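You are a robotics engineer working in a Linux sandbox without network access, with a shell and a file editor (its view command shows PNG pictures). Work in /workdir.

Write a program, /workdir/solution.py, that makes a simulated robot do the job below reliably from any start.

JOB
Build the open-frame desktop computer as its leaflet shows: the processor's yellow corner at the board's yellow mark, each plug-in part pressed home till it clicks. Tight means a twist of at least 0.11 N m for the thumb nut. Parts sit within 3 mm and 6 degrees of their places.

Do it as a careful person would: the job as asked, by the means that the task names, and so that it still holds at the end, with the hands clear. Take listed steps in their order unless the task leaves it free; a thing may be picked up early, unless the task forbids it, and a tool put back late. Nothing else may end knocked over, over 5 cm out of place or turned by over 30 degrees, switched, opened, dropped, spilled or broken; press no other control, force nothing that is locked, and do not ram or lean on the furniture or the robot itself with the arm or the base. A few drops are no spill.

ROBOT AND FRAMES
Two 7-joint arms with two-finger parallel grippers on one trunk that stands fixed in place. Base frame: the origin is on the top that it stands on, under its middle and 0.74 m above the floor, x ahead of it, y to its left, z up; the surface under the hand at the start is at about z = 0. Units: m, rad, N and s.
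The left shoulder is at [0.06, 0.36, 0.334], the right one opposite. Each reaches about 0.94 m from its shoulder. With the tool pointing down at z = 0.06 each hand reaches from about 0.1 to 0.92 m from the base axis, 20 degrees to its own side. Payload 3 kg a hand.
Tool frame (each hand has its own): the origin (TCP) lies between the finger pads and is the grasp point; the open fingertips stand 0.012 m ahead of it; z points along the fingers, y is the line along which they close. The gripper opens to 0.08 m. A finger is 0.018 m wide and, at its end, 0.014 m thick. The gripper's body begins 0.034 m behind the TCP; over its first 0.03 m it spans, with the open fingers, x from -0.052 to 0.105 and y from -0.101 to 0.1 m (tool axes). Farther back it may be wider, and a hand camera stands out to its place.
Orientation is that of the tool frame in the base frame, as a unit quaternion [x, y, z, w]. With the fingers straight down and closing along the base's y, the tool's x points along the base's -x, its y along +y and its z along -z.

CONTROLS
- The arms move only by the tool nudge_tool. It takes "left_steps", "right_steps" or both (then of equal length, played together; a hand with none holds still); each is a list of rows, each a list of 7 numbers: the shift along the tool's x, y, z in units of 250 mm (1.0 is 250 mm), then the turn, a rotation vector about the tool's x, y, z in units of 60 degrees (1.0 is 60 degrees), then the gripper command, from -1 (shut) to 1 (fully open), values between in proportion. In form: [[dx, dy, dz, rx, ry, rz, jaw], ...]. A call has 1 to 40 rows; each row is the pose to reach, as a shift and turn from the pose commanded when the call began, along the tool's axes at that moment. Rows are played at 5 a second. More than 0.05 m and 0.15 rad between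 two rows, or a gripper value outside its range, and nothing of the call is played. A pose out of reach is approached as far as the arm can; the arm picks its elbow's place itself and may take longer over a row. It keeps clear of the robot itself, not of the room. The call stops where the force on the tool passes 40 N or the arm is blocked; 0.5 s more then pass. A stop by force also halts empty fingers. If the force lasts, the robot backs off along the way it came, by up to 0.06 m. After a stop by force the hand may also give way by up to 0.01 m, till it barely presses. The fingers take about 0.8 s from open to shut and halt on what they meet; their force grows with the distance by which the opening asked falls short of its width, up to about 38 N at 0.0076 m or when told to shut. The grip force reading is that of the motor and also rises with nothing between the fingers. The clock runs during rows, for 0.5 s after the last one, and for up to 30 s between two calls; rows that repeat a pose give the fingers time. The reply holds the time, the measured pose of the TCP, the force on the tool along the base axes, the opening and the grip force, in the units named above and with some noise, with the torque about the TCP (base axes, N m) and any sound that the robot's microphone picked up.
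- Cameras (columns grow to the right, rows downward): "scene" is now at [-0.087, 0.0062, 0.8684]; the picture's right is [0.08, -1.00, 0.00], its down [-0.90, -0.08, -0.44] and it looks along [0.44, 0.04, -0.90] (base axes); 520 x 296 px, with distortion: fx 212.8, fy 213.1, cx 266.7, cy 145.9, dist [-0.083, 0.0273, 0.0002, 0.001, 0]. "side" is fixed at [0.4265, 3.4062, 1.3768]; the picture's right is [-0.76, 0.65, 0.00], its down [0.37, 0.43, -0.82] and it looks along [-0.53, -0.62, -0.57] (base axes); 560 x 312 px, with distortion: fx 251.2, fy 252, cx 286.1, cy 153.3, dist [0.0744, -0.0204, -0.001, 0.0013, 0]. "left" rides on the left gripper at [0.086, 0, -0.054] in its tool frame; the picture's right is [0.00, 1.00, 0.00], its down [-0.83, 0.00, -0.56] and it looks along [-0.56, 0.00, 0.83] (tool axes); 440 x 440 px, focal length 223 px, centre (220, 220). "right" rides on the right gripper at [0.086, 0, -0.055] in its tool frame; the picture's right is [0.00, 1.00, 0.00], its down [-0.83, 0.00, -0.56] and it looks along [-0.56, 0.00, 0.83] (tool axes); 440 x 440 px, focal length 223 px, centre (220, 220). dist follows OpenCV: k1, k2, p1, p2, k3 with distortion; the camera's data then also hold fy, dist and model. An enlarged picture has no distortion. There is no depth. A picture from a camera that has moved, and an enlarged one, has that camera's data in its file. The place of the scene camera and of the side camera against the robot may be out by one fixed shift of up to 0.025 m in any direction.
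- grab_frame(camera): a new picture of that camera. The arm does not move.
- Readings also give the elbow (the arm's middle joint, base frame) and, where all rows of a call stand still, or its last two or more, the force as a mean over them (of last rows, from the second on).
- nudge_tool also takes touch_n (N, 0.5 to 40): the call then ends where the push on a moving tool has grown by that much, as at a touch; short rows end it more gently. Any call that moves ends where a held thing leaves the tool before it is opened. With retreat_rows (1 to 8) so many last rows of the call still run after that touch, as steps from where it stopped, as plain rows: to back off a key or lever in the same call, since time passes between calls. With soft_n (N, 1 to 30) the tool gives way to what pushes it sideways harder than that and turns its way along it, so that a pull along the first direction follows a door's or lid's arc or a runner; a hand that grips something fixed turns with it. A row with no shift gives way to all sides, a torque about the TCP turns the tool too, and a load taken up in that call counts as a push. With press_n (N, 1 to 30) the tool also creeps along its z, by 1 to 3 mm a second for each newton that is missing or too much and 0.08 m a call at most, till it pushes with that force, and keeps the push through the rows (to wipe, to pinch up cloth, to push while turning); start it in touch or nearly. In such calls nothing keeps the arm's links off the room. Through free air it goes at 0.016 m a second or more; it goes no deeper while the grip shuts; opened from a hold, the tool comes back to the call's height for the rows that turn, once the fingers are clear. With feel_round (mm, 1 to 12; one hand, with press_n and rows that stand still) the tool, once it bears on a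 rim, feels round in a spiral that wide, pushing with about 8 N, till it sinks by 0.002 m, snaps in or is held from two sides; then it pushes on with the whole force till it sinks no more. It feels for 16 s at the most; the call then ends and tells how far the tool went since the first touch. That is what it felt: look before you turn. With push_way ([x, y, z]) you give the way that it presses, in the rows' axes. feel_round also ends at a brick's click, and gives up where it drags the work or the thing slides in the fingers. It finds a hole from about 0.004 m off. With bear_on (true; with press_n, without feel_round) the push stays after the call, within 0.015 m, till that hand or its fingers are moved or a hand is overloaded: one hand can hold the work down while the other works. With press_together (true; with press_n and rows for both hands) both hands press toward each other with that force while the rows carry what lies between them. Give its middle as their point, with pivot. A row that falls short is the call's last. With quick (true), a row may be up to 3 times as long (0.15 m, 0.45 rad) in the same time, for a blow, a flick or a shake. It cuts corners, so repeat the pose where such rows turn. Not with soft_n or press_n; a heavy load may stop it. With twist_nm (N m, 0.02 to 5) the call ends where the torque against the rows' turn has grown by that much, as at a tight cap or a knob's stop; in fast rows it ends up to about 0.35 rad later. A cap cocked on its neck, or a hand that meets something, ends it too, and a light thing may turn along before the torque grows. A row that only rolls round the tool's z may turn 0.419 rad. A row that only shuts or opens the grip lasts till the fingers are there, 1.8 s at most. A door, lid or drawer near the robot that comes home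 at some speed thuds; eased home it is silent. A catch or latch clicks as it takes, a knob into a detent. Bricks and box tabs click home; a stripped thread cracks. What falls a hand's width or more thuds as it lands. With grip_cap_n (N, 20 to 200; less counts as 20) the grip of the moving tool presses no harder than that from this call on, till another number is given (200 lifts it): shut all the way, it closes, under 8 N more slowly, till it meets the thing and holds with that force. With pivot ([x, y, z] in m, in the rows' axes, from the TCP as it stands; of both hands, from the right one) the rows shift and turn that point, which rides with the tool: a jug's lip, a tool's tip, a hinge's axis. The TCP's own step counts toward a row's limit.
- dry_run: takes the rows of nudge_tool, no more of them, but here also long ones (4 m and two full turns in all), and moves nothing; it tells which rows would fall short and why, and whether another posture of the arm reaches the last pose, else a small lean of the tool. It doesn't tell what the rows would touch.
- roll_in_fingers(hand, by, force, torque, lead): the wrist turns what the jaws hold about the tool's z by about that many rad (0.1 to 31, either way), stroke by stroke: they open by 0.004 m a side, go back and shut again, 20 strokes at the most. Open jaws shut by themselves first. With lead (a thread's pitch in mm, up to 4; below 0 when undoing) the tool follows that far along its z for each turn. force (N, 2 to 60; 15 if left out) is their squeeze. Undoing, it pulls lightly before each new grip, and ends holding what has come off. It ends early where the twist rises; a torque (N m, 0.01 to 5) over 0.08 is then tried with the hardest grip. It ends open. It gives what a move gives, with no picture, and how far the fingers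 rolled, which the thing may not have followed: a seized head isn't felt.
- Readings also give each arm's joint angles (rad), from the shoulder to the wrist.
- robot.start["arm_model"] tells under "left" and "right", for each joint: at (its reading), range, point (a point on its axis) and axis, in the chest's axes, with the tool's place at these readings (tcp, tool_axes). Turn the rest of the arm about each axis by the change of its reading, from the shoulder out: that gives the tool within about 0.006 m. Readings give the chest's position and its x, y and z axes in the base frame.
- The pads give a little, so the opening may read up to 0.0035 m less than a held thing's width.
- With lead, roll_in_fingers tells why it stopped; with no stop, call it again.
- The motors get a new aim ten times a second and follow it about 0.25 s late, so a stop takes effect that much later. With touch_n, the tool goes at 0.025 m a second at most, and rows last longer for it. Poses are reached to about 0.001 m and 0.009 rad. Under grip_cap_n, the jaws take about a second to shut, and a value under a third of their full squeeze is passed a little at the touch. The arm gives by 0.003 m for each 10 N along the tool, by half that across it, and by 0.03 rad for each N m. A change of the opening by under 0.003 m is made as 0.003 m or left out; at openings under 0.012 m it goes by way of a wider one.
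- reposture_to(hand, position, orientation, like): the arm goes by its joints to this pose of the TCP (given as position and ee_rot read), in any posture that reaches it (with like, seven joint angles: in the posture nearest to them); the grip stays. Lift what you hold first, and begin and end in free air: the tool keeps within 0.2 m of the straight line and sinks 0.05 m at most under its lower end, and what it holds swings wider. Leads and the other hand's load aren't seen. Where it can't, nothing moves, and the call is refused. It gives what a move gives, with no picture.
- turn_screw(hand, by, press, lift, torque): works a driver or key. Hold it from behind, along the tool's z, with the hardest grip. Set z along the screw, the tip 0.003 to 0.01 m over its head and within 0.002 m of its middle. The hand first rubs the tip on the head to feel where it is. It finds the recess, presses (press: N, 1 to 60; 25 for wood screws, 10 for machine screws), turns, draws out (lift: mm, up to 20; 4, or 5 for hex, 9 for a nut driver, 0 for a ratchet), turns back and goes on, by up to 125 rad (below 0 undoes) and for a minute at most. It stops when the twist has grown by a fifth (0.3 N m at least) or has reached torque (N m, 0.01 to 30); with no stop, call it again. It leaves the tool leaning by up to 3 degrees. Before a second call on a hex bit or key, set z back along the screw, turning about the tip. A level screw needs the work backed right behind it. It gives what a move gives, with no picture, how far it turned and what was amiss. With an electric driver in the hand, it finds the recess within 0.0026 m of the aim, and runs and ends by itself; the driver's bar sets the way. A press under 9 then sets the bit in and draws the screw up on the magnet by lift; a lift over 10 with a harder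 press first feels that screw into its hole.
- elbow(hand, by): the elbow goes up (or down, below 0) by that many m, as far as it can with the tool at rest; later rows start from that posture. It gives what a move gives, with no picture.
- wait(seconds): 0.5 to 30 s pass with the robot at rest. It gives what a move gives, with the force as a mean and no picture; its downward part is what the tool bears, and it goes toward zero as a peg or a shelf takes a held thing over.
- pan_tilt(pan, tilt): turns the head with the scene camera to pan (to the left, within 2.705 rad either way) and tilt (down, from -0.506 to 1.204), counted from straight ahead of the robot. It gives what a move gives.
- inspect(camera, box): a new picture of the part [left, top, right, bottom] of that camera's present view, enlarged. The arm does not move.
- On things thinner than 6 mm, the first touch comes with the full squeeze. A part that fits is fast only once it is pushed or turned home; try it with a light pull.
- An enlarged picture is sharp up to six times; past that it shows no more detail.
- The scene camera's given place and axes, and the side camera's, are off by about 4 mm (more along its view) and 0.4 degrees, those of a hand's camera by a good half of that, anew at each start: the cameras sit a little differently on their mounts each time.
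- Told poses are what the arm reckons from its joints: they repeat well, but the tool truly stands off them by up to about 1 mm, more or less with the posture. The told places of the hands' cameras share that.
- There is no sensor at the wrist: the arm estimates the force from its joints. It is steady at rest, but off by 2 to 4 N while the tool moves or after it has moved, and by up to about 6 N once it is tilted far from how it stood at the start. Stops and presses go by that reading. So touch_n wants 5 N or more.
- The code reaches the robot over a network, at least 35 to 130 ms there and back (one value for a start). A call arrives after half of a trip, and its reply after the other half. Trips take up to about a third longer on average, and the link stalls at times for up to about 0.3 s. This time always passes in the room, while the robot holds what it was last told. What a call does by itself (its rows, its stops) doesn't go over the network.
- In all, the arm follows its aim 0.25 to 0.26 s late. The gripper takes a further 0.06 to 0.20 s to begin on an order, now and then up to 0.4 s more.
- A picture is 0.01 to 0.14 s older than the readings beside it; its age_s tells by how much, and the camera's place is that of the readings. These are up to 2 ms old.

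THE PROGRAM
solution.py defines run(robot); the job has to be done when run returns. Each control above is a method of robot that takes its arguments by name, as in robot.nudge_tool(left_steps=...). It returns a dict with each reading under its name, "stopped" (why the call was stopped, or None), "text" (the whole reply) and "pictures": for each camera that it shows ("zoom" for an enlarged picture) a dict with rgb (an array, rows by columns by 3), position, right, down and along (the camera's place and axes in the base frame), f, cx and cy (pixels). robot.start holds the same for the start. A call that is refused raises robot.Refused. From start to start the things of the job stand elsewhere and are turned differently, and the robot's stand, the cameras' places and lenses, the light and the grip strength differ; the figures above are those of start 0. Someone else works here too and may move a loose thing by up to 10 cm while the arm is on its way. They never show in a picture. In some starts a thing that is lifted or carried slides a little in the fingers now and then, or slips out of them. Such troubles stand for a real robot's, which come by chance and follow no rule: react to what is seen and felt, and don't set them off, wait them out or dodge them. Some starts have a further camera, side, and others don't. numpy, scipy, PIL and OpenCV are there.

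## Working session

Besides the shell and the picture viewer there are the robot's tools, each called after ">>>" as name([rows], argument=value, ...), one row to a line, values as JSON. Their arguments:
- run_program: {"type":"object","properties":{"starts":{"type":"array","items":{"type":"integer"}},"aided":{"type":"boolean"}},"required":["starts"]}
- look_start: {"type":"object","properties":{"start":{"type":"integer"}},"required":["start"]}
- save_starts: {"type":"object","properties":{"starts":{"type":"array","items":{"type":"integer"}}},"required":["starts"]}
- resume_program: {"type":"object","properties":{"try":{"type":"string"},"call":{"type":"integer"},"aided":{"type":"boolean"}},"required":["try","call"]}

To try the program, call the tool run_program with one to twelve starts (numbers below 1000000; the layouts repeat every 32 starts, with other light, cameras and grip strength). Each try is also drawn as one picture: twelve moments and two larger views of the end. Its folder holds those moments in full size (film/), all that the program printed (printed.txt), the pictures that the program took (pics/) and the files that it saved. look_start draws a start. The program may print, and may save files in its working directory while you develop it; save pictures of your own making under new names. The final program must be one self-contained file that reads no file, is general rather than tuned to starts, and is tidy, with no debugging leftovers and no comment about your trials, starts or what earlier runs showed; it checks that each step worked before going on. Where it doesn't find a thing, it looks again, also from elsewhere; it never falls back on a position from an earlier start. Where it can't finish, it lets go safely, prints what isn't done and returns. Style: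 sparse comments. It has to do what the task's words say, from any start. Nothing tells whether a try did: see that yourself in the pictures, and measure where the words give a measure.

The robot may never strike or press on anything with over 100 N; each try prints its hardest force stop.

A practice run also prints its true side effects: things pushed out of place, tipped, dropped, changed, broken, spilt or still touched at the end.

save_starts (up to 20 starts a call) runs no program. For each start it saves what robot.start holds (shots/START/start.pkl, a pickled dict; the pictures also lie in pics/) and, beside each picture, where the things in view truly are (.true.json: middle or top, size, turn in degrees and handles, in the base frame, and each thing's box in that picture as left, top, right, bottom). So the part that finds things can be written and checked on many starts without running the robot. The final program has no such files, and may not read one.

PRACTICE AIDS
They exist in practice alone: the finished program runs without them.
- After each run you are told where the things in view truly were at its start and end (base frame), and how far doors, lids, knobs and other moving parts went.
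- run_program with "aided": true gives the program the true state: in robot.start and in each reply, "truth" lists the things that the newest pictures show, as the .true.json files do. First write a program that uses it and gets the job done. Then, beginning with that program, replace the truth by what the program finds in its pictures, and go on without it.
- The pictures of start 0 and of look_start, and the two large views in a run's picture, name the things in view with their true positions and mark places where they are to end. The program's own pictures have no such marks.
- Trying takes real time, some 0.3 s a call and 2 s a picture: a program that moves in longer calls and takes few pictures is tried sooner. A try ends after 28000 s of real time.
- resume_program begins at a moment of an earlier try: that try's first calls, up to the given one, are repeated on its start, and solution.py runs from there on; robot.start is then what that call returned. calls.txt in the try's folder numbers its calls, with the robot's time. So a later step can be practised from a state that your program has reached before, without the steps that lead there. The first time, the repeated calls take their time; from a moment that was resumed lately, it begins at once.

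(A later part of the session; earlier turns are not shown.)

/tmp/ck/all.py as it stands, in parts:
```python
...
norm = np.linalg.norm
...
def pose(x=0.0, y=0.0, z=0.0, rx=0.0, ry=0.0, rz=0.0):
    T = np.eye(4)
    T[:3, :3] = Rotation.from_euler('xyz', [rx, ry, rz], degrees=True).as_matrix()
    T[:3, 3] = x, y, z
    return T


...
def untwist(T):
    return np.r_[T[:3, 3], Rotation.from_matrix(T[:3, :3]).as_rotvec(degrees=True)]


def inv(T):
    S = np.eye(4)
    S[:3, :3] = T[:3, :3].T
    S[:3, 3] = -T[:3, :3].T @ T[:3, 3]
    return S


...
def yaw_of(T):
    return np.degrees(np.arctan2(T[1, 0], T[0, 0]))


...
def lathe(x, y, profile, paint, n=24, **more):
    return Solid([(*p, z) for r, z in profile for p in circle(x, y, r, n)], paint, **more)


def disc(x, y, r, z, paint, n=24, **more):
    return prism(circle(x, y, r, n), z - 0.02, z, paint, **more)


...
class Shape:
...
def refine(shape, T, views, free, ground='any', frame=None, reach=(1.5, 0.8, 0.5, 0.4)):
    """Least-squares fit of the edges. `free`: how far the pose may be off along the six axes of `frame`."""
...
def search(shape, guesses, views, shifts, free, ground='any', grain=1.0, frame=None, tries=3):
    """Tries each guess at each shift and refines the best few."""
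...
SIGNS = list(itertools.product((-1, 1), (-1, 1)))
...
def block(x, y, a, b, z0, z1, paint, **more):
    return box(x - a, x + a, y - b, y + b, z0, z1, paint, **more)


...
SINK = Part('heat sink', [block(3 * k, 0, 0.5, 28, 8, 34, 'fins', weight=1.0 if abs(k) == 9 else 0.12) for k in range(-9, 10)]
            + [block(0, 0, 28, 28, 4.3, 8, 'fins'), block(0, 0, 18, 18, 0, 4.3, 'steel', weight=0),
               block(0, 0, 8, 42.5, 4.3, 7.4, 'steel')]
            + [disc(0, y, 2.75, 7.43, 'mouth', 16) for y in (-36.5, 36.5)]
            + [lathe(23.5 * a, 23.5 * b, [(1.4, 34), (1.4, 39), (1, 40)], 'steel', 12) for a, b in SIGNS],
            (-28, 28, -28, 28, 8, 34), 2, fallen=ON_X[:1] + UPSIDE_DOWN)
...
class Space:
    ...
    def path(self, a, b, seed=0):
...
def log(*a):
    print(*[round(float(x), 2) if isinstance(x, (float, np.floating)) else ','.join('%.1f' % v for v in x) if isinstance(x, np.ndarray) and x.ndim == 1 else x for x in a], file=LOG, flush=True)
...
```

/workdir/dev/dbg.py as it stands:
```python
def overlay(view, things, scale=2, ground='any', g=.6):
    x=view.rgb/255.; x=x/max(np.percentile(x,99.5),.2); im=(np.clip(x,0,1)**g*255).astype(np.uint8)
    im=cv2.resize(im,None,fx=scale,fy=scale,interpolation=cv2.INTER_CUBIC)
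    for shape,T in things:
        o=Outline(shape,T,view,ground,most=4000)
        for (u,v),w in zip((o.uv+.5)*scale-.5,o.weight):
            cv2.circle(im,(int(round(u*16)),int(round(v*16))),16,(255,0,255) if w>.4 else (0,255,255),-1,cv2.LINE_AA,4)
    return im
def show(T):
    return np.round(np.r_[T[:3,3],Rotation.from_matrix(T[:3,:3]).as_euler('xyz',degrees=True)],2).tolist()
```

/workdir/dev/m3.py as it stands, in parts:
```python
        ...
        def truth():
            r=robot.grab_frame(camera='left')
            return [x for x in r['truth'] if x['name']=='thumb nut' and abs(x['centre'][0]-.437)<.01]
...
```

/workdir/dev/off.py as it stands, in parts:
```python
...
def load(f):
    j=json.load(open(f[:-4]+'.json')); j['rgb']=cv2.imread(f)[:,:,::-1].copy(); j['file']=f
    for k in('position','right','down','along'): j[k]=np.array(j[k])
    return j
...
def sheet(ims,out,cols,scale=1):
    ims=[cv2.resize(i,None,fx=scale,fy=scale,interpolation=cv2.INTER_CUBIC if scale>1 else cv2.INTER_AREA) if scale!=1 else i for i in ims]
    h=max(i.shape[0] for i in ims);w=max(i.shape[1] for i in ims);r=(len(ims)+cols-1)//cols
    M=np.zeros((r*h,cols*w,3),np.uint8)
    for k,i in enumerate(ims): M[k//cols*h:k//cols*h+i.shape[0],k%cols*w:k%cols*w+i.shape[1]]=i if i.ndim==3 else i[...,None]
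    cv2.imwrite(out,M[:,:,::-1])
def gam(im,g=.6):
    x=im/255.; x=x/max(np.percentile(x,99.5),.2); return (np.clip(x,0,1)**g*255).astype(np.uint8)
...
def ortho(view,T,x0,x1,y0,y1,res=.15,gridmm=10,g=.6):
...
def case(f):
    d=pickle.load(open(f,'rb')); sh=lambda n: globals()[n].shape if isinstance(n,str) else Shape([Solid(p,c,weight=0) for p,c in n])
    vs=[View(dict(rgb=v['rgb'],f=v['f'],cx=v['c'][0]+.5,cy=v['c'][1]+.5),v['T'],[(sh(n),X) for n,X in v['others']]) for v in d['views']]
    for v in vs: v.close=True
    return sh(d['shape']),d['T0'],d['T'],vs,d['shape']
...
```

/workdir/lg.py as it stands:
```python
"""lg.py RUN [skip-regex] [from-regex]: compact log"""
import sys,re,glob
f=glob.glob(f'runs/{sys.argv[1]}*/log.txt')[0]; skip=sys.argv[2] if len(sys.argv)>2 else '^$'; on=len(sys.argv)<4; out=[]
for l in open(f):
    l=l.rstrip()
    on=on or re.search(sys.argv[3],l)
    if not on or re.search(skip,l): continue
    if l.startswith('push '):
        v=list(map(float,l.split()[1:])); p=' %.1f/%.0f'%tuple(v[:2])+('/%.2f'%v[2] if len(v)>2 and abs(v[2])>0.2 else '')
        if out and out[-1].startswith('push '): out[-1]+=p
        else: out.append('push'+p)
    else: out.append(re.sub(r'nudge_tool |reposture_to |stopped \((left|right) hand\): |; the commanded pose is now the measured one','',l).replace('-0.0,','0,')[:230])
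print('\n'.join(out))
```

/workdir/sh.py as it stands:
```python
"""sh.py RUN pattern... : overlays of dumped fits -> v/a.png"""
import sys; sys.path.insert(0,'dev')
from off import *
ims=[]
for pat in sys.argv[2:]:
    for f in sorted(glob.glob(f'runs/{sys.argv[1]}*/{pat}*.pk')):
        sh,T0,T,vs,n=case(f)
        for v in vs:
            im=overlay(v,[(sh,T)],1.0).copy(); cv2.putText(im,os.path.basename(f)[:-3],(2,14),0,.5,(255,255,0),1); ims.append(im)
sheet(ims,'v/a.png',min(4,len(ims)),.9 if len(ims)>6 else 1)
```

```bash
cd /workdir && cat > t25.py <<'E'
import json,glob,sys,re,numpy as np
N={'spacer':'brass spacer','thumb nut':'thumb nut','processor':'processor','graphics card':'graphics card','power button':'power button module','drive':'drive module','heat sink':'heat sink','fan':'cooling fan','processor block':'processor block'}
for f in sorted(glob.glob(f'runs/{sys.argv[1]}_start*/log.txt')):
    s=int(re.search(r'start(\d+)',f)[1])%32
    tr=[t for l in json.load(open(glob.glob(f'runs/00[89]_start{s}/truth.json')[0])) for t in l or []]
    out=[]
    for l in open(f):
        if l.startswith('== checkpoint'): out.append(l.split('call')[1].split()[0]); break
        m=re.match(r'found (.*) ([\d.]+) (\S+)',l)
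        if m:
            p=np.array(m[3].split(','),float)[:2]; d=min([np.linalg.norm(1000*np.array(t['centre'][:2])-p) for t in tr if t['name']==N[m[1]]] or [-1])
            bad=d>{'graphics card':50,'power button':20}.get(m[1],10)
            out.append(m[1].split()[-1][:2]+m[2]+('!(%d,%d)'%tuple(p) if bad else ''))
    print(s,' '.join(out))
E
python3 t25.py 033; cat dev/off.py | head -60
```

```text
0 ca0.81 fa0.89 dr1.08 bl1.15 pr1.1 si1.0 bu0.67 nu1.2 nu1.17 nu1.14 nu0.98 sp1.19 sp1.18 sp1.18 sp1.17 54
1 ca0.95 fa0.91 dr1.14 bl1.14 pr1.05 si0.61!(530,-89) bu0.81 nu1.19 nu1.18 nu1.14 nu1.05 sp1.16 sp1.14 sp1.14 sp1.13 55
2 ca0.71 fa0.98 dr1.06 bl1.01 pr1.09 si0.99 bu0.75 nu1.19 nu1.17 nu1.17 nu1.14 sp1.13 sp1.13 sp1.12 sp1.07 55
4 ca0.66 fa0.91 dr1.02 bl1.11 pr1.06 si0.97 bu0.88 nu1.19 nu1.18 nu1.17 nu1.16 sp1.16 sp1.15 sp1.14 sp1.11 56
5 ca1.08 fa0.9 dr1.16 bl1.15 pr1.06 si0.9 bu0.85 nu1.19 nu1.19 nu1.18 nu1.18 sp1.17 sp1.16 sp1.14 sp1.13 53
6 ca0.89 fa0.87 dr1.13 bl1.04 pr1.06 bu0.73 nu1.2 nu1.19 nu1.19 nu1.18 sp1.16 sp1.16 sp1.16 sp1.12 si0.88 112
7 ca1.08 fa0.91 dr1.05 bl0.67 pr1.09 nu1.19 nu1.18 nu1.18 nu0.83!(104,62) sp1.16 sp1.14 sp1.12 sp0.89!(440,-130) si1.0 bu0.67 110
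9 ca1.04 fa0.93 dr0.84 bl1.1 pr1.07 si0.94 nu1.18 nu1.17 nu1.17 nu1.15 sp1.18 sp1.17 sp1.14 sp1.13 bu0.85 113
import json,glob,os,sys,numpy as np,cv2
from scipy.spatial.transform import Rotation as Rot
def load(f):
    j=json.load(open(f[:-4]+'.json')); j['rgb']=cv2.imread(f)[:,:,::-1].copy(); j['file']=f
    for k in('position','right','down','along'): j[k]=np.array(j[k])
    return j
def camRT(c):
    M=np.c_[c['right'],c['down'],c['along']]; U,_,V=np.linalg.svd(M); return U@V,c['position']
def session(d):
    f=sorted(glob.glob(d+'/pics/*_zoom.png')); tags=[l.split()[1:4] for l in open(d+'/printed.txt') if l.startswith('VIEW')]
    S={}
    for a,t in zip(f,tags): 
        c=load(a); c['tag']=t; S.setdefault(t[0],[]).append(c)
    return S
def sheet(ims,out,cols,scale=1):
    ims=[cv2.resize(i,None,fx=scale,fy=scale,interpolation=cv2.INTER_CUBIC if scale>1 else cv2.INTER_AREA) if scale!=1 else i for i in ims]
    h=max(i.shape[0] for i in ims);w=max(i.shape[1] for i in ims);r=(len(ims)+cols-1)//cols
    M=np.zeros((r*h,cols*w,3),np.uint8)
    for k,i in enumerate(ims): M[k//cols*h:k//cols*h+i.shape[0],k%cols*w:k%cols*w+i.shape[1]]=i if i.ndim==3 else i[...,None]
    cv2.imwrite(out,M[:,:,::-1])
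def gam(im,g=.6):
    x=im/255.; x=x/max(np.percentile(x,99.5),.2); return (np.clip(x,0,1)**g*255).astype(np.uint8)
for _f in ('p0_base','p1_fit','p2_parts','p2_find','p3_arm','p4_hand','p5_bench','dbg'):
    if os.path.exists(f'/workdir/dev/{_f}.py'): exec(open(f'/workdir/dev/{_f}.py').read())
np.set_printoptions(suppress=True,precision=3,linewidth=170)
def camT(c):
    T=np.eye(4); T[:3,:3],p=camRT(c); T[:3,3]=p*1000; return T
def ortho(view,T,x0,x1,y0,y1,res=.15,gridmm=10,g=.6):
    xs=np.arange(x0,x1,res); ys=np.arange(y1,y0,-res); X,Y=np.meshgrid(xs,ys)
    uv=view.project(apply(T,np.stack([X,Y,0*X],-1))).astype(np.float32)
    im=cv2.remap(gam(view.rgb,g),uv,None,cv2.INTER_CUBIC)
    if gridmm:
        ov=im.copy()
        for x in np.arange(np.ceil(x0/gridmm)*gridmm,x1,gridmm):
            u=int(round((x-x0)/res)); cv2.line(ov,(u,0),(u,im.shape[0]),(0,255,255),1); cv2.putText(im,'%d'%x,(u+2,12),0,.4,(255,255,0),1)
        for y in np.arange(np.ceil(y0/gridmm)*gridmm,y1,gridmm):
            v=int(round((y1-y)/res)); cv2.line(ov,(0,v),(im.shape[1],v),(0,255,255),1); cv2.putText(im,'%d'%y,(2,v-2),0,.4,(255,255,0),1)
        im=cv2.addWeighted(im,.75,ov,.25,0)
    return im
def bind(shape):
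    """per sample: solid, vertex a, vertex b, t"""
    out=[]
    for s in shape.samples:
        so=shape.solids[int(s[14])]; best=None
        for a,b,n1,n2 in so.edges:
            if np.allclose(n1,s[6:9]) and np.allclose(n2,s[9:12]):
                t=(s[:3]-a)@(b-a)/((b-a)@(b-a))
                if -1e-6<=t<=1+1e-6 and norm(a+t*(b-a)-s[:3])<1e-5: best=(a,b,t);break
        a,b,t=best
        out.append((int(s[14]),norm(so.points-a,axis=1).argmin(),norm(so.points-b,axis=1).argmin(),t))
    return out
def bundle(build,par,pics,T,C=None,sigC=(1e-4,)*6,sigT=(3,3,3,1,1,2),sigD=(.4,.4,.4,.08,.08,.08),ground='table',reach=(1.5,1.5,1,1,.7,.7,.5,.5,.4,.4),sigP=2.,fixed=(),D=None,step=1.5,others=None):
    """T: part pose; C: camera correction; D: per-view deviation"""
    C=np.eye(4) if C is None else C; par=dict(par); names=[k for k in par if k not in fixed]; par0=dict(par)
    views=[View(c,c['T'] if 'T' in c else camT(c),c.get('others',())) for c in pics]; told=[v.T for v in views]
    D=np.zeros((len(pics),6)) if D is None else D.copy(); totC=np.zeros(6); totT=np.zeros(6); n=len(names)
    for span in reach:
        sh=Shape(build(par),step)
        off=np.cumsum([0]+[len(s.points) for s in sh.solids])
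        ia=np.zeros(len(sh.samples),int); ib=ia.copy(); tt=np.zeros(len(ia))
```

```bash
cd /workdir && S='^room|nut seen|calib|twist_nm|^rise|^strokes|^ +File|^    '; python3 lg.py 033_start1 "$S" 'checkpoint 7 ' | cut -c1-150 | head -22; echo =====; python3 lg.py 033_start2 "$S|^base|^locate" 'checkpoint 5 ' | cut -c1-150 | head -34; echo ====; python3 lg.py 033_start2 "$S" 'checkpoint survey' | cut -c1-150 | grep -B8 -A6 'PUT DOWN spacer'
```

```text
== checkpoint 7 call 1221 t 1917.0 real 1362
plan heat sink 2.32 right grip 0.0,0.0,28.0,180.0,0.0,90.0 depth 18 open 72.0 530.9,-89.9,28.0,-180.0,0.0,-177.6 None
locate heat sink 0.37 0.08 529.9,-80.4,-0.5,-0.3,-0.3,88.9 moved -1.1,9.4,-0.5,0.3,-0.3,-3.5
locate heat sink 0.34 0.14 529.9,-77.4,-0.1,-0.4,-0.2,92.7 moved 0,3.0,0.4,-0.1,-0.1,3.8
LOST heat sink 529.9,-80.4,-0.5,-0.3,-0.3,88.9
found heat sink 0.95 529.7,-77.7,0.0,0.0,0.0,92.3
plan heat sink 2.31 right grip 0.0,0.0,28.0,180.0,0.0,90.0 depth 18 open 72.0 529.7,-77.7,28.0,-180.0,0.0,-177.7 None
  tipped 0.46 530.1,-76.2,-0.8,-4.7,-4.5,94.8 plain 0.54
locate heat sink 0.54 0.12 530.1,-76.5,-0.2,-0.9,-1.5,94.4 moved 0.2,0.7,-0.2,1.5,-0.8,2.1
locate heat sink 0.53 0.16 530.1,-76.3,0.2,-0.2,-1.9,94.3 moved 0.2,0.1,0.4,0.4,0.7,-0.1
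width 56.0 for 56.0 N 35.3 -0.1,-0.3,0.2
regard heat sink 0.34 -0.3,0.2,0.1,-0.4 0.39 0.3,-0.2,-1.1,0.9
regard heat sink 0.34 -0.3,0.2,0.1,-0.4 0.33 0.3,0.1,2.9,-27.0
PUT DOWN heat sink
#1251 {'touch_n': 6} z 28.1 F 0.0,-1.7,-3.4 Mz 0.22 w 56.0 stopped in row 10 (right hand): TOUCH (on line)
LOST heat sink 520.2,280.9,0.3,-0.2,-1.9,94.4
found heat sink 0.86 515.8,293.9,28.0,85.8,90.0,0.0
plan heat sink 4.38 left grip 22.0,0.0,21.0,180.0,90.0,0.0 depth 18 open 72.0 517.4,273.0,50.0,180.0,0.0,94.2 -3.8,0.0,28.0,180.0,0.0,180.0
  tipped 0.37 524.9,291.0,26.5,5.2,-66.2,89.0 plain 0.38
locate heat sink 0.38 0.29 513.3,292.4,22.0,-110.2,-88.7,-155.0 moved -2.3,-1.5,-6.2,0.5,-1.1,0.6
locate heat sink 0.27 0.24 514.9,291.1,18.4,-90.5,-88.7,-174.4 moved 1.7,-1.3,-3.5,-0.4,-0.1,0.2
LOST heat sink 513.3,292.4,22.0,-110.2,-88.7,-155.0
=====
== checkpoint 5 call 1312 t 2041.5 real 1421
plan memory module 4.16 right grip 0.0,-34.2,31.7,180.0,0.0,-90.0 depth 14 open 22.0 378.4,-268.7,40.6,-180.0,0,174.6 None
width 5.2 for 6.0 N 45.4 0.3,0.1,-0.3
regard memory module 0.67 0.2,-0.1,0.0,-0.3 0.68 0.0,-0.1,0.3,-0.4
regard memory module 0.42 0.1,0.1,0.1,-0.0 0.66 -0.2,0.2,0.5,4.7 SLID
regard memory module 0.69 0,0,-0.1,-0.1 0.68 0.0,0,-0.2,-0.0
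side look 1.26 403.6,221.4,217.0,180.0,8.0,61.0
  base 0.56 0.2,-2.6,1.1
  part 0.65 0.5,0,0.1,0.0
regard memory module 0.66 -0.4,0.1,-0.2,0.2 0.67 -0.2,0.1,-0.3,0.2
regard memory module 0.66 0.0,0.0,0,-0.2 0.66 0.0,0.0,-0.1,-0.1
side look 1.26 403.5,221.1,217.0,180.0,8.0,61.0
  base 0.55 0.3,-1.9,1.0
  part 0.68 0.5,0,-0.2,0.0
#1364 {'touch_n': 7} z 64.6 F -0.3,-1.6,1.7 Mz -0.04 w 5.2 stopped in row 6 (right hand): TOUCH (on line)
lowered 0 0 0.9,-0.4,1.8 0.3
push 64.6/0 64.5/2 64.2/7 64.0/10/-0.31 63.8/14/-0.34 63.8/14 63.8/16 63.7/22 63.7/25 63.6/30 63.5/33
pushed 1.6,-1.0,0.8
regard memory module 0.65 -0.2,-0.3,-0.2,-0.8 0.64 -0.2,-0.3,-0.3,-0.8
regard memory module 0.62 -0.1,0,0,-0.1 0.63 -0.1,0,-0.1,0.0
side look 1.26 404.8,221.3,216.7,180.0,8.0,60.7
  base 0.56 0.6,-2.0,1.0
  part 0.67 0.0,0,0.9,0.1
#1395 {'touch_n': 7} z 64.4 F -0.6,0.7,1.3 Mz 0.04 w 5.2 stopped in row 6 (right hand): TOUCH (on line)
lowered 0 0 0.3,-0.2,1.2 0.6
push 64.4/1 64.3/3 64.0/7 63.8/10 63.4/13 63.4/13 63.4/18 63.4/21 63.3/27 63.3/30 63.3/32
pushed 1.2,-0.8,0.1
regard memory module 0.53 -0.8,-0.1,0.1,-0.3 0.66 0,0,-1.0,-1.1 SLID
regard memory module 0.64 0.1,0,0.1,-0.1 0.66 -0.2,0,0.6,-0.3
side look 1.26 404.6,222.2,216.8,180.0,8.0,60.8
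  base 0.56 0.6,-3.4,1.2
  part 0.63 -0.4,0,1.1,0.3
#1426 {'touch_n': 7} z 64.0 F -1.4,-1.3,2.4 Mz -0.08 w 5.2 stopped in row 6 (right hand): TOUCH (on line)
lowered 0 0 0.2,0.0,0.7 2.5
====
== checkpoint 18 call 128 t 159.3 real 144
plan spacer 4.32 left grip 4.5,-2.6,15.1,180.0,-52.0,150.0 depth 17.88 open 27.97 166.4,282.5,15.1,180.0,-52.0,150.0 None
plan spacer 4.36 left grip 5.1,0.0,15.1,-180.0,-52.0,-180.0 depth 17.88 open 28.0 167.1,285.1,15.1,180.0,-52.0,180.0 None
plan spacer 4.39 left grip 1.8,-4.8,15.1,180.0,-52.0,110.0 depth 17.88 open 27.99 163.7,280.3,15.1,180.0,-52.0,110.0 None
locate spacer 0.68 0.18 160.7,283.4,0.7,0,0.1,-0.0 moved -1.3,-1.7,0.7,0,0.1,0.0
locate spacer 0.64 0.23 160.1,285.4,-1.2,0,0.2,-0.0 moved -0.6,2.0,-2.0,0,0.1,-0.0
#141 {'touch_n': 7} z 14.3 F 1.5,2.1,-2.2 Mz 0.33 w 28.1 stopped in row 10 (left hand): TOUCH (on line)
width 10.4 for 11.99 N 45.1 -0.2,0,-1.0
PUT DOWN spacer
#148 {'touch_n': 6} z 14.6 F 1.0,1.9,0.4 Mz 0.33 w 10.4 stopped in row 9 (left hand): TOUCH (on line)
LOST spacer 120.0,200.0,-0.8,0.1,0,0.0
found spacer 1.19 121.1,200.8,0.0,0.0,0.0,0.0
plan spacer 2.93 right grip 0.0,0.0,15.0,180.0,0.0,180.0 depth 11 open 28.0 121.1,200.8,15.0,-180.0,0.0,-110.0 None
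  tipped 0.72 120.2,201.0,0.9,1.1,-2.2,69.9 plain 0.72
locate spacer 0.72 0.25 120.2,201.2,0.7,0.9,-1.8,70.0 moved -0.9,0.1,0.6,2.0,0.2,0.0
```

```bash
cd /workdir && ls runs/033_start1/12[2-5]*.pk | xargs -n1 basename | tr '\n' ' '; python3 sh.py 033_start1 $(ls runs/033_start1/12[2-4]*.pk | xargs -n1 basename | sed 's/.pk//' | tail -6)
```

```text
1225_loc.pk 1229_loc.pk 1236_loc.pk 1240_loc.pk 1247_held.pk 124_loc.pk 
```

View /workdir/v/a.png

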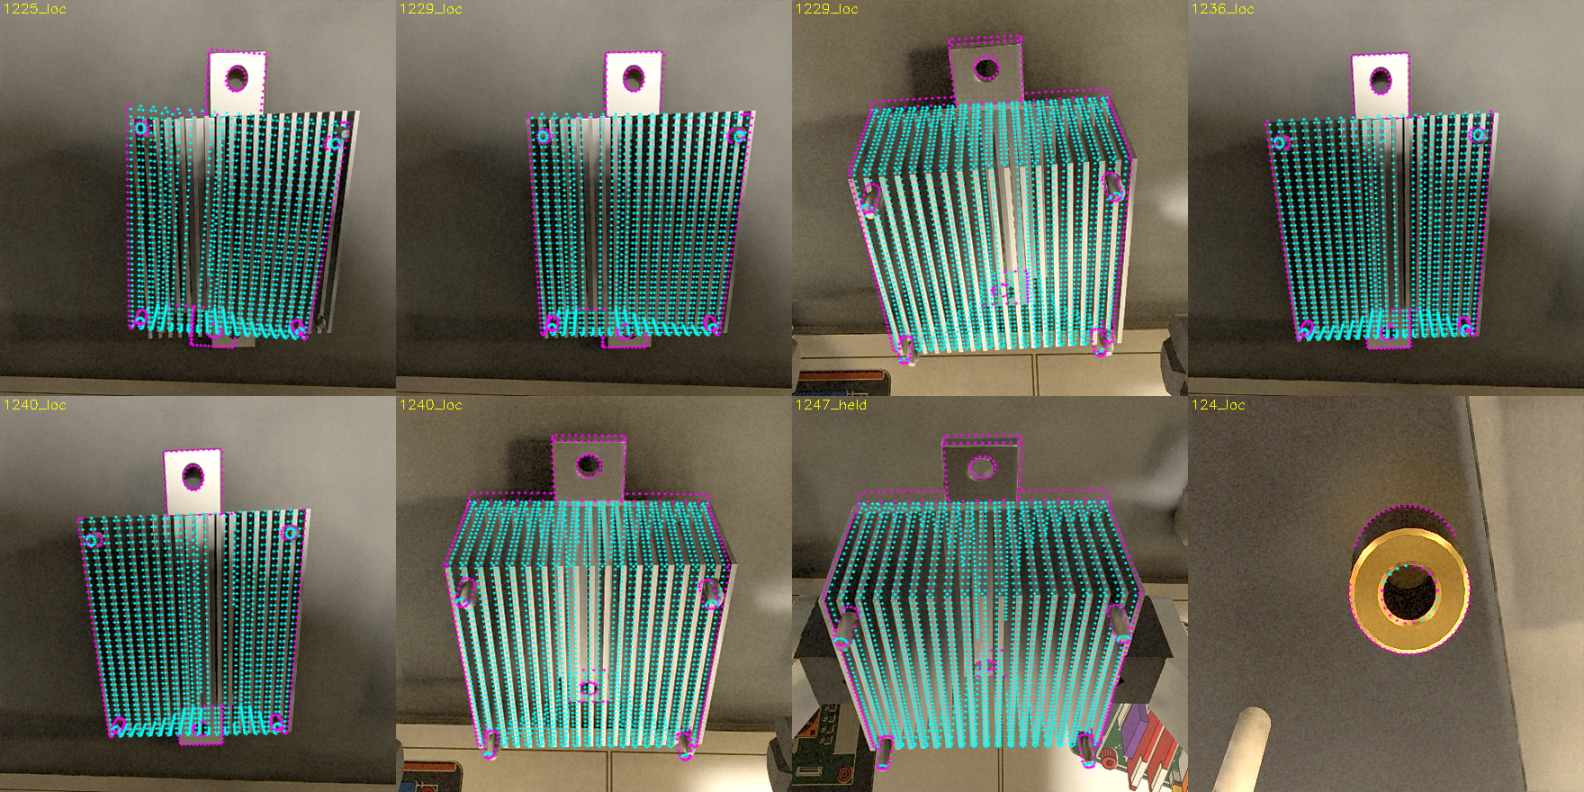

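```bash
cd /workdir && cat > t26.py <<'E'
import sys; sys.path.insert(0,'dev')
from off import *
ims=[]
for f in ['runs/033_start1/1247_held.pk']+sorted(glob.glob('runs/033_start4/12[01]*_held.pk'))[:1]:
    sh,T0,T,vs,n=case(f); v=vs[-1]
    ims.append(ortho(v,T@pose(z=34),-32,32,-32,32,.1,5,.7))
    ims.append(cv2.resize(gam(v.rgb),(640,640),interpolation=cv2.INTER_CUBIC))
sheet(ims,'v/a.png',2,.85)
E
python3 t26.py
```

```text
(no output)
```

View /workdir/v/a.png

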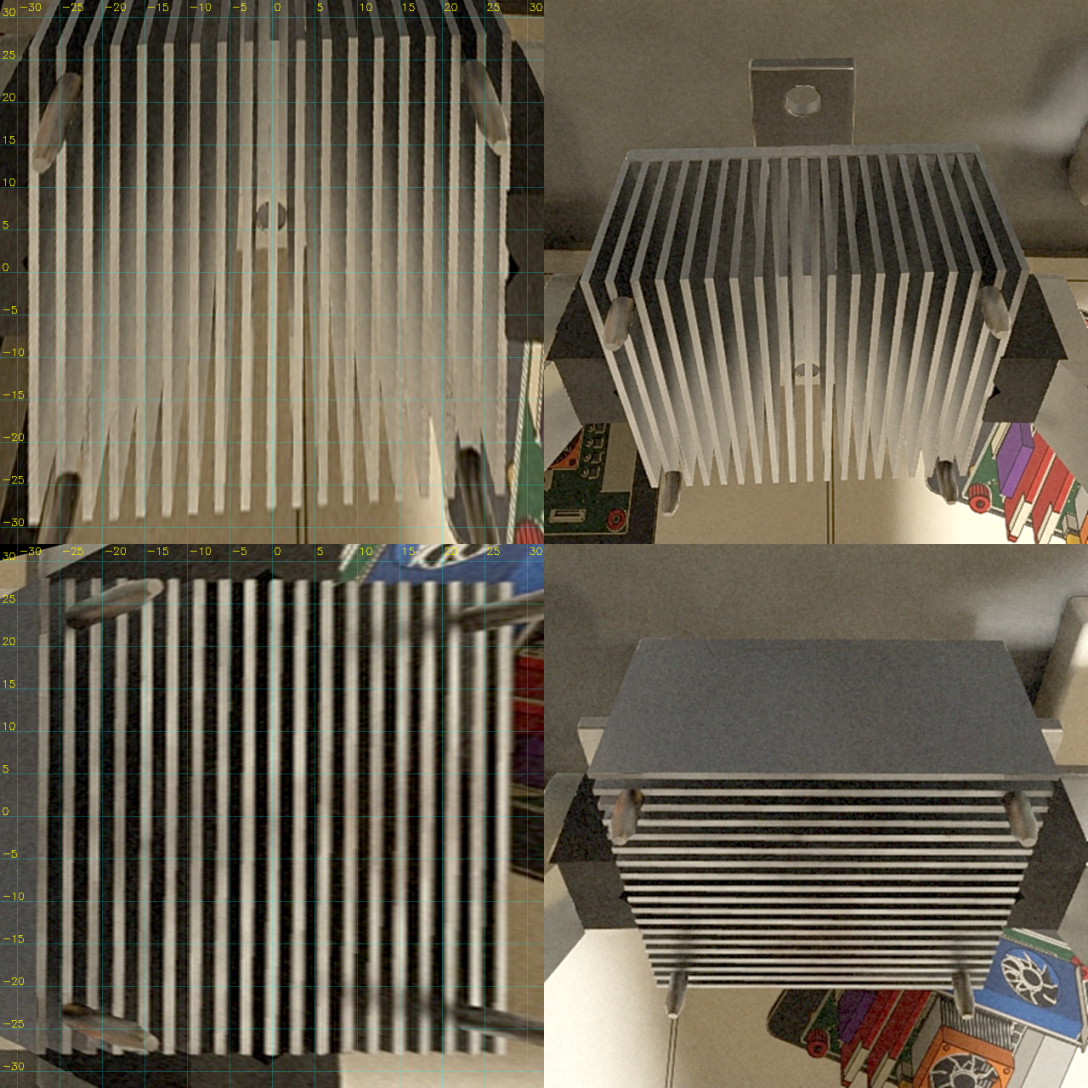

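```bash
cd /workdir && sed -n '/^def case/,/^def /p' dev/off.py dev/dbg.py | head -20; cat > t26.py <<'E'
import sys; sys.path.insert(0,'dev')
from off import *
import pickle
fs=[f for f in sorted(glob.glob('runs/033_start*/1*_[lh][oe][cl]*.pk')) if len(os.path.basename(f))>11 and pickle.load(open(f,'rb'))['shape']=='SINK']
print(len(fs))
def model(w,pitch=3.04,t=.58,wp=1):
    return Shape([block(pitch*k,0,t,28,8,34,'fins',weight=1.0 if abs(k)==9 else w) for k in range(-9,10)]
            + [block(0,0,28,28,4.3,8,'fins'),block(0,0,18,18,0,4.3,'steel',weight=0),block(0,0,8,42.5,4.3,7.4,'steel')]
            + [disc(0,y,2.75,7.43,'mouth',16) for y in(-36.5,36.5)]
            + [lathe(23.5*a,23.5*b,[(1.4,34),(1.4,39),(1,40)],'steel',12,weight=wp) for a,b in SIGNS],1.5)
M=[SINK.shape,model(.12),model(.4),model(1)]
for f in fs[:26]:
    sh,T0,T,vs,n=case(f)
    print(f[9:],['%.2f %s'%(r.score,untwist(inv(T)@r.T).round(1)[:3]) for r in [refine(m,T,vs,(2,2,1,1,1,2),'any') for m in M]])
E
python3 t26.py
```

```text
def case(f):
    d=pickle.load(open(f,'rb')); sh=lambda n: globals()[n].shape if isinstance(n,str) else Shape([Solid(p,c,weight=0) for p,c in n])
    vs=[View(dict(rgb=v['rgb'],f=v['f'],cx=v['c'][0]+.5,cy=v['c'][1]+.5),v['T'],[(sh(n),X) for n,X in v['others']]) for v in d['views']]
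    for v in vs: v.close=True
    return sh(d['shape']),d['T0'],d['T'],vs,d['shape']
MOUNT = pose(86.0, 0, -54.5) @ pose(ry=-34.1) @ pose(rz=90)
def replay(run,use_fix=False):
14
start1/1247_held.pk ['0.44 [-0.5 -0.1  0.1]', '0.61 [-1.   0.4  0.6]', '0.62 [-1.   0.4  0.6]', '0.65 [-1.   0.4  0.5]']
start1/1285_held.pk ['0.39 [ 0.6 -0.3 -0.2]', '0.53 [0.6 1.  0.7]', '0.56 [0.6 1.1 0.7]', '0.61 [0.7 1.3 0.7]']
start1/1308_held.pk ['0.41 [-0.3 -0.4  0.2]', '0.55 [-0.9  0.4  0.3]', '0.58 [-1.   0.4  0.3]', '0.60 [-1.   0.5  0.3]']
start1/1313_held.pk ['0.42 [-0.2  0.1  0.1]', '0.43 [-0.3 -0.3 -0.3]', '0.60 [-0.9  1.   0.4]', '0.65 [-0.9  1.   0.4]']
start1/1319_held.pk ['0.46 [-0.1  0.1  0. ]', '0.49 [-0.3 -0.3 -0.3]', '0.59 [-0.9  0.9  0.3]', '0.63 [-0.9  1.   0.3]']
start2/1248_held.pk ['0.46 [-0.1 -0.5  0.1]', '0.36 [-0.  -0.6 -0.1]', '0.56 [-0.   1.   1.1]', '0.58 [0.  1.  1.1]']
start2/1254_held.pk ['0.49 [-0.2 -0.4 -0. ]', '0.40 [ 0.1  0.4 -0.2]', '0.62 [-0.1  1.2  1.3]', '0.65 [-0.1  1.2  1.3]']
start2/1260_held.pk ['0.47 [-0.   0.   0.1]', '0.37 [ 0.1 -0.2 -0.1]', '0.52 [-0.   1.4  1.1]', '0.54 [0.1 1.5 1. ]']
start4/1210_held.pk ['0.49 [-0.1  0.  -0. ]', '0.57 [ 0.4 -0.1 -0.3]', '0.61 [ 0.4 -0.1 -0.3]', '0.65 [ 0.4 -0.1 -0.3]']
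start4/1216_held.pk ['0.48 [-0.  0. -0.]', '0.52 [ 0.4 -0.1 -0.2]', '0.57 [ 0.4 -0.1 -0.2]', '0.62 [ 0.4 -0.1 -0.2]']
start4/1222_held.pk ['0.47 [-0.1  0.   0. ]', '0.51 [ 0.3 -0.  -0.2]', '0.58 [ 0.3 -0.1 -0.2]', '0.64 [ 0.3 -0.1 -0.2]']
start5/1069_held.pk ['0.57 [-0.1  0.6  0.2]', '0.65 [-0.1 -0.1 -0.5]', '0.69 [-0.1 -0.1 -0.5]', '0.73 [-0.1 -0.  -0.5]']
start5/1075_held.pk ['0.54 [-0.1  0.2  0.1]', '0.60 [-0.1 -0.6 -0.6]', '0.63 [-0.1 -0.5 -0.6]', '0.66 [-0.  -0.5 -0.6]']
start5/1081_held.pk ['0.52 [-0.  0. -0.]', '0.62 [-0.1 -0.6 -0.7]', '0.64 [-0.1 -0.6 -0.7]', '0.66 [-0.1 -0.6 -0.7]']
```

```bash
cd /workdir && cat >> t26.py <<'E'
print()
fs=[f for f in sorted(glob.glob('runs/033_start*/*_loc.pk')) if pickle.load(open(f,'rb'))['shape']=='SINK']
M=[SINK.shape,model(.4,3.02),model(.4,3.04),model(.4,3.06)]
for f in fs:
    sh,T0,T,vs,n=case(f)
    if len(vs)<2 or T[2,2]<.9: continue
    T=pose(*T[:2,3],rz=yaw_of(T))
    print(f[9:],['%.2f %s'%(r.score,untwist(inv(T)@r.T).round(1)[:3]) for r in [refine(m,T,vs[1:],(2,2,2,.1,.1,2),'table') for m in M]])
E
sed -i 's/fs\[:26\]/fs[:0]/' t26.py; python3 t26.py
```

```text
14

start0/980_loc.pk ['0.44 [-0.1 -0.4 -0.4]', '0.55 [-0.2  0.9  1.8]', '0.59 [-0.1  0.4  1.2]', '0.63 [-0.1  0.1  0.8]']
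start1/1229_loc.pk ['0.42 [ 0.1 -0.3  0.6]', '0.35 [ 0.1 -0.4  0.4]', '0.36 [ 0.1 -0.8 -0.6]', '0.38 [ 0.  -1.  -1.2]']
start1/1240_loc.pk ['0.46 [0.  0.6 0.9]', '0.60 [-0.2  1.1  1.4]', '0.64 [-0.2  0.6  0.8]', '0.73 [-0.2  0.2  0.3]']
start1/1278_loc.pk ['0.42 [0.5 0.3 0.5]', '0.41 [ 0.4 -0.2 -0.9]', '0.40 [ 0.4 -0.3 -1.2]', '0.38 [ 0.4 -0.4 -1.3]']
start1/1301_loc.pk ['0.48 [-0.2 -0.6 -0.5]', '0.59 [-0.3  0.6  1.4]', '0.63 [-0.3  0.3  0.9]', '0.66 [-0.2 -0.1  0.4]']
start2/1241_loc.pk ['0.40 [ 0.2  0.1 -0. ]', '0.56 [-0.4  0.6  1.2]', '0.55 [-0.4  0.4  0.8]', '0.55 [-0.4  0.2  0.2]']
start4/1203_loc.pk ['0.51 [-0.1 -0.   0.2]', '0.59 [ 0.2 -0.   0. ]', '0.59 [ 0.2 -0.   0.2]', '0.58 [ 0.3 -0.   0.1]']
start5/1062_loc.pk ['0.41 [-0.  -0.5  0.3]', '0.40 [ 0.  -0.8 -0.4]', '0.40 [ 0. -1. -1.]', '0.38 [-0.1 -1.  -1. ]']
```

```bash
cd /workdir && for s in 0 1 2 4 5 6 9; do grep -E "^arc|^nut end" runs/033_start$s/log.txt | sed 's/np.float64//g' | awk '/^arc/{a=$2 $3} /^nut/{print "'$s'",a,$3,$4,$5,$7}'; done; python3 lg.py 033_start4 | grep twist_nm | sed -n '1,70p' | sed -E 's/.*Mz ([-0-9.]+) w ([0-9.]+)(.*)/\1\3/' | cut -c1-14 | tr '\n' ' '
```

```text
0 [(-16.0),(10.0)] ...................XX.X 4.12 3.7 38.2
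0 [(-38.0),(26.0)] ......XXX 4.4 4.31 37.8
0 [(-38.0),(20.0)] .........XXX 4.34 3.86 38.3
0 [(-42.0),(42.0)] ....X.XX 4.66 3.73 38.0
1 [(-12.0),(6.0)] .................X....X...............XX.........X.XX 5.01 3.76 35.3
1 [(-18.0),(48.0)] X....X.X.X 4.18 3.66 34.7
1 [(-40.0),(20.0)] .....X..X....XXX 4.53 4.24 35.1
1 [(-44.0),(42.0)] ......XXX 4.14 4.34 34.8
2 [(-12.0),(6.0)] ..............................................X......X.X.........X. 4.01 4.7 45.1
2 [(-20.0),(48.0)] ..........X.XX 4.17 4.06 45.2
2 [(-40.0),(18.0)] ..........XXX 4.29 4.87 44.9
2 [(-44.0),(40.0)] .XXX 3.6 5.27 45.3
4 [(-12.0),(6.0)] .............................X.X...........X....................... 4.74 3.67 42.9
4 [(-40.0),(28.0)] .....XXX 4.11 3.7 43.4
4 [(-38.0),(18.0)] ...........XXX 4.26 3.87 43.1
4 [(-46.0),(42.0)] ...XXX 4.25 4.22 43.4
5 [(-14.0),(6.0)] .X..X......X.....X.......X..X....XX.X 4.78 4.16 28.5
5 [(-16.0),(18.0)] .......X...XX.X 4.42 4.01 28.8
5 [(-40.0),(18.0)] X.X..X..XX 4.17 4.04 29.1
5 [(-48.0),(44.0)] X.X.X 4.04 3.99 29.7
6 [(-14.0),(6.0)] ...................................XXX 4.67 3.76 43.9
6 [(-38.0),(26.0)] .....XXX 4.09 4.19 44.2
6 [(-20.0),(40.0)] ........XXX 4.79 4.34 44.4
6 [(-46.0),(42.0)] XXX 3.74 4.16 43.7
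9 [(-16.0),(8.0)] ...................X..X.........XX.X 4.7 3.8 38.2
-0.08 -0.04 0.02 0.02 -0.06 -0.06 0.04 -0.03 0.04 -0.04 0.04 0.0 0.0 0.03 -0.04 0.01 -0.03 -0.01 0.01 -0.1 0.07 0.01 -0.07 0.06 -0.08 -0.04 -0.02 -0.03 0.23 -0.15 stopped  0.21 0.06 stopped i 0.09 0.23 0.26 0.14 0.14 0.28 0.15 0.11 0.14 0.24 0.04 -0.11 stopped  0.11 0.11 -0.02 0.1 0.2 0.14 0.08 0.1 0.09 0.01 0.1 0.1 0.13 0.04 0.13 0.06 0.06 0.08 0.21 -0.07 0.14 0.09 0.03 -0.02 0.04 0.0 
```

```bash
cd /workdir && python3 -c "
import json,glob
ks=set()
for l in json.load(open('runs/008_start0/truth.json')):
    for t in l or []: ks|=set(t)
print(ks)"; python3 lg.py 033_start5 | grep twist_nm | sed -n '1,37p' | sed -E 's/.*Mz ([-0-9.]+) w ([0-9.]+)(.*)/\1\3/' | cut -c1-8 | tr '\n' ' '; echo; python3 lg.py 033_start5 '^ +File|^    ' 'checkpoint 11 ' | head -24 | cut -c1-160; grep -E "^#(67[5-9]|68[0-5]) " runs/033_start5/full.txt | cut -c1-330 | python3 -c "
import sys,re
for l in sys.stdin: print(re.sub(r'(\d\.\d{2})\d+',r'\1',l).strip()[:220])"
```

```text
{'foot_top_z', 'name', 'centre', 'tilt', 'yaw', 'size'}
0.15 -0.05 st -0.05 0.23 0.23 sto -0.04 0.18 -0.01 -0.12 0.06 0.12 0.1 stop 0.09 0.16 0.15 0.13 0.15 0.14 sto -0.09 0.08 -0.08 -0.05 0.13 0.11 -0.09 0.22 sto 0.05 0.11 0.0 stop 0.04 0.24 0.03 0.12 0.02 sto -0.02 st 0.22 0.19 sto 
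== checkpoint 11 call 883 t 1415.2 real 1050
plan drive 7.33 right grip -18.6,0.0,19.3,180.0,0.0,180.0 depth 5.5 open 36.0 615.5,-258.3,19.3,-180.0,0.0,-112.3 None
locate drive 0.7 0.38 623.3,-239.0,0.6,0.0,0.0,67.5 moved 0.7,2.0,0.6,0,0.0,-0.2
locate drive 0.46 0.2 623.3,-239.0,-0.5,0.0,0.1,67.5 moved 0,0.0,-1.1,-0.1,0.0,-0.0
room 7.63
width 19.5 for 20.0 N 28.4 0.1,-0.1,0.2
regard drive 0.78 -0.2,0.0,-0.1,-0.2 0.78 0.0,0.0,-0.4,-0.0
base 0.52 0.4,0,0.5 362.1,26.2,29.4,-94.6
regard drive 0.6 -0.1,0,0.1,0.6 0.77 0.1,0,-0.1,2.5 SLID
base 0.45 -0.2,0.1,-0.1 361.9,26.2,29.3,-94.7
regard drive 0.73 0.0,0.0,0,-0.0 0.73 0,0.0,0.0,-0.1
rise 2.8 depth 6.0
lowered 0 0 0,-0.4,2.7 0.6
base 0.47 -0.6,-0.3,0.1 361.3,25.9,29.4,-94.7
locate drive 0.68 0.19 315.3,44.3,32.3,-0.1,0.3,85.1 moved -0.3,0.7,0,-0.3,0,-0.2
sits 0.7,0.4,0,0,0.3,-0.2
#930 {'touch_n': 6} z 58.2 F -0.1,-0.7,2.7 Mz 0.04 w 0.0 stopped in row 7 (right hand): TOUCH (on line)
push 58.2/1 58.0/6 58.0/8 58.0/10 57.9/14 57.8/18
#936 {} z 56.9 F -4.7,-7.6,24.3 Mz 0.08 w 0.0 heard: snap
push 56.9/23
pressed -0.23 1
== checkpoint 10 call 938 t 1486.5 real 1098
plan processor 12.13 right grip 12.3,0.0,13.7,180.0,0.0,0.0 depth 2.8 open 43.0 528.2,175.4,13.7,180.0,0.0,145.6 None
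  rivals [(np.float64(0.81), np.float64(0.39)), (np.float64(0.63), np.float64(0.46)), (np.float64(0.64), np.float64(0.46)), (np.float64(0.62), np.float64(0.46))
#675 reposture_to {'hand': 'left', 'position': [0.21, 0.37, 0.07], 'like': [0.63, 0.36, -1.06, 2.86, -2.35, -0.49, -0.68], 'orientation': [0.95, 0.25, -0.12
#676 wait {'seconds': 0.5}
#677 inspect {'camera': 'left', 'box': [183.33, 254.33, 256.66, 327.66]}
#678 reposture_to {'hand': 'left', 'position': [0.48, 0.19, 0.09], 'like': [1.25, 0.33, -0.98, 2.60, -1.21, -0.05, 0.45], 'orientation': [0.51, 0.82, 0.14
#679 reposture_to {'hand': 'left', 'position': [0.36, 0.32, 0.06], 'like': [0.98, 0.34, -1.06, 2.77, -1.70, -0.24, -0.06], 'orientation': [0.77, 0.63, 0.07
#680 reposture_to {'hand': 'left', 'position': [0.37, 0.32, 0.06], 'like': [1.02, 0.33, -1.10, 2.80, -1.60, -0.23, 0.04], 'orientation': [0.69, 0.71, 0.08
#681 reposture_to {'hand': 'left', 'position': [0.37, 0.30, 0.06], 'like': [0.95, 0.35, -1.01, 2.73, -1.75, -0.29, -0.21], 'orientation': [0.83, 0.54, 0.06
#682 reposture_to {'hand': 'left', 'position': [0.47, 0.18, 0.10], 'like': [1.27, 0.34, -0.97, 2.61, -1.14, -0.10, 0.26], 'orientation': [0.58, 0.78, 0.13
#683 reposture_to {'hand': 'left', 'position': [0.52, 0.11, 0.12], 'like': [1.35, 0.37, -0.87, 2.44, -0.93, 0.13, 0.40], 'orientation': [0.49, 0.82, 0.19
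#684 reposture_to {'hand': 'left', 'position': [0.45, 0.21, 0.09], 'like': [1.52, 0.30, -1.13, 2.75, -0.60, 0.03, 0.70], 'orientation': [0.15, 0.97, 0.11
#685 reposture_to {'hand': 'left', 'position': [0.46, 0.19, 0.08], 'like': [0.93, 0.28, -0.68, 2.62, -1.16, -0.06, -0.78], 'orientation': [0.89, 0.42, 0.15
```

```bash
cd /workdir && for s in 1 2 4 5; do python3 lg.py 033_start$s 'rivals|^locate|^room|tipped' | grep -B4 -A2 "left the tool" | cut -c1-150 | head -16; echo; done
```

```text
== checkpoint survey call 55 t 62.4 real 85
plan spacer 2.76 left grip 0.0,0.0,15.0,180.0,0.0,180.0 depth 11 open 28.0 448.5,102.2,15.0,-180.0,0.0,180.0 None
width 11.2 for 12.0 N 35.8 0.1,-0.2,0.7
regard spacer 0.74 0.2,0.0,0.1,-0.0 0.74 0.0,0.0,0.2,-0.0
#74 {} z 99.1 F -0.7,1.4,-0.2 Mz -0.04 w 0.0 the held thing left the tool
LOST spacer 383.7,31.0,84.7,-1.4,-1.5,2.1
found spacer 0.82 404.3,90.7,23.2,0.0,0.0,0.0
--
width 11.0 for 12.0 N 34.8 -0.3,0.6,0.2
regard spacer 0.74 0.2,0.0,0,0.0 0.75 0.1,0.0,0.0,0.0
base 0.6 1.3,-0.3,-0.1 352.9,-61.0,0,-87.6
regard spacer 0.75 0.1,0,0,0.0 0.75 0.1,0,0,0.0
#141 {} z 98.0 F 0.2,1.7,-1.0 Mz 0.0 w 0.0 the held thing left the tool
LOST spacer 291.9,3.5,83.2,-0.1,-0.6,-17.4
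found spacer 1.16 309.4,-1.4,12.0,0.0,0.0,0.0

== checkpoint 10 call 1091 t 1790.1 real 1272
plan processor 9.4 left grip 0.0,0.0,13.7,180.0,0.0,90.0 depth 2.8 open 49.0 486.8,128.8,13.7,-180.0,0.0,-108.3 None
width 31.7 for 33.0 N 44.9 -0.1,-0.7,-0.1
regard processor 0.81 0.0,0.0,-0.1,-0.1 0.81 0.1,0.0,-0.1,-0.1
#1110 {} z 91.5 F 0.6,1.8,-0.5 Mz 0.33 w 0.0 the held thing left the tool
LOST processor 481.1,56.0,77.8,-0.6,4.3,140.9
found processor 0.85 472.9,63.3,0,0.0,0.0,142.2
--
found memory module 0.91 127.9,197.4,3.2,-0.3,90.0,0.0
plan memory module 4.01 right grip -9.4,0.0,16.9,-90.0,0.3,-90.0 depth 11.9 open 50.54 144.8,197.5,12.6,180.0,0.0,-90.0 None
width 32.8 for 34.54 N 45.2 -0.1,-0.1,-0.3
PUT DOWN memory module
#1575 {'touch_n': 10} z 82.0 F 2.1,0.5,1.2 Mz -0.09 w 0.0 stopped in row 1 (right hand): the held thing left the tool
LOST memory module 122.6,199.9,72.4,167.6,89.8,167.6
found memory module 0.75 19.0,207.4,3.2,36.0,90.0,0.0

== checkpoint 10 call 1044 t 1728.6 real 1193
plan processor 11.35 right grip -12.3,0.0,13.7,180.0,0.0,0.0 depth 2.8 open 49.0 523.2,115.1,13.7,180.0,0.0,-169.7 None
width 31.8 for 33.0 N 43.2 -0.3,0.3,0.1
regard processor 0.84 -0.3,-0.1,-0.1,-0.2 0.83 -0.2,-0.1,-0.1,-0.2
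#1062 {} z 109.2 F -1.4,-1.8,-0.2 Mz -0.04 w 0.0 the held thing left the tool
LOST processor 428.4,70.2,95.1,0.4,2.7,-119.4
found processor 1.02 440.3,85.0,0,0.0,0.0,-118.0

== checkpoint 6 call 1095 t 1655.5 real 1214
plan fan 3.21 right grip 0.0,0.0,15.0,180.0,0.0,180.0 depth 11 open 72.0 528.9,-111.5,15.0,-180.0,0.0,-174.0 None
width 55.2 for 56.0 N 28.7 0.4,0,-0.0
regard fan 0.73 0.0,0,-0.1,-0.1 0.73 0.0,0,-0.1,-0.1
#1114 {} z 90.8 F -0.1,1.7,1.8 Mz 0.07 w 0.0 the held thing left the tool
LOST fan 522.3,-67.9,75.9,0.3,-2.6,1.6
found fan 0.91 525.7,-73.9,0,0.0,0.0,3.1
```

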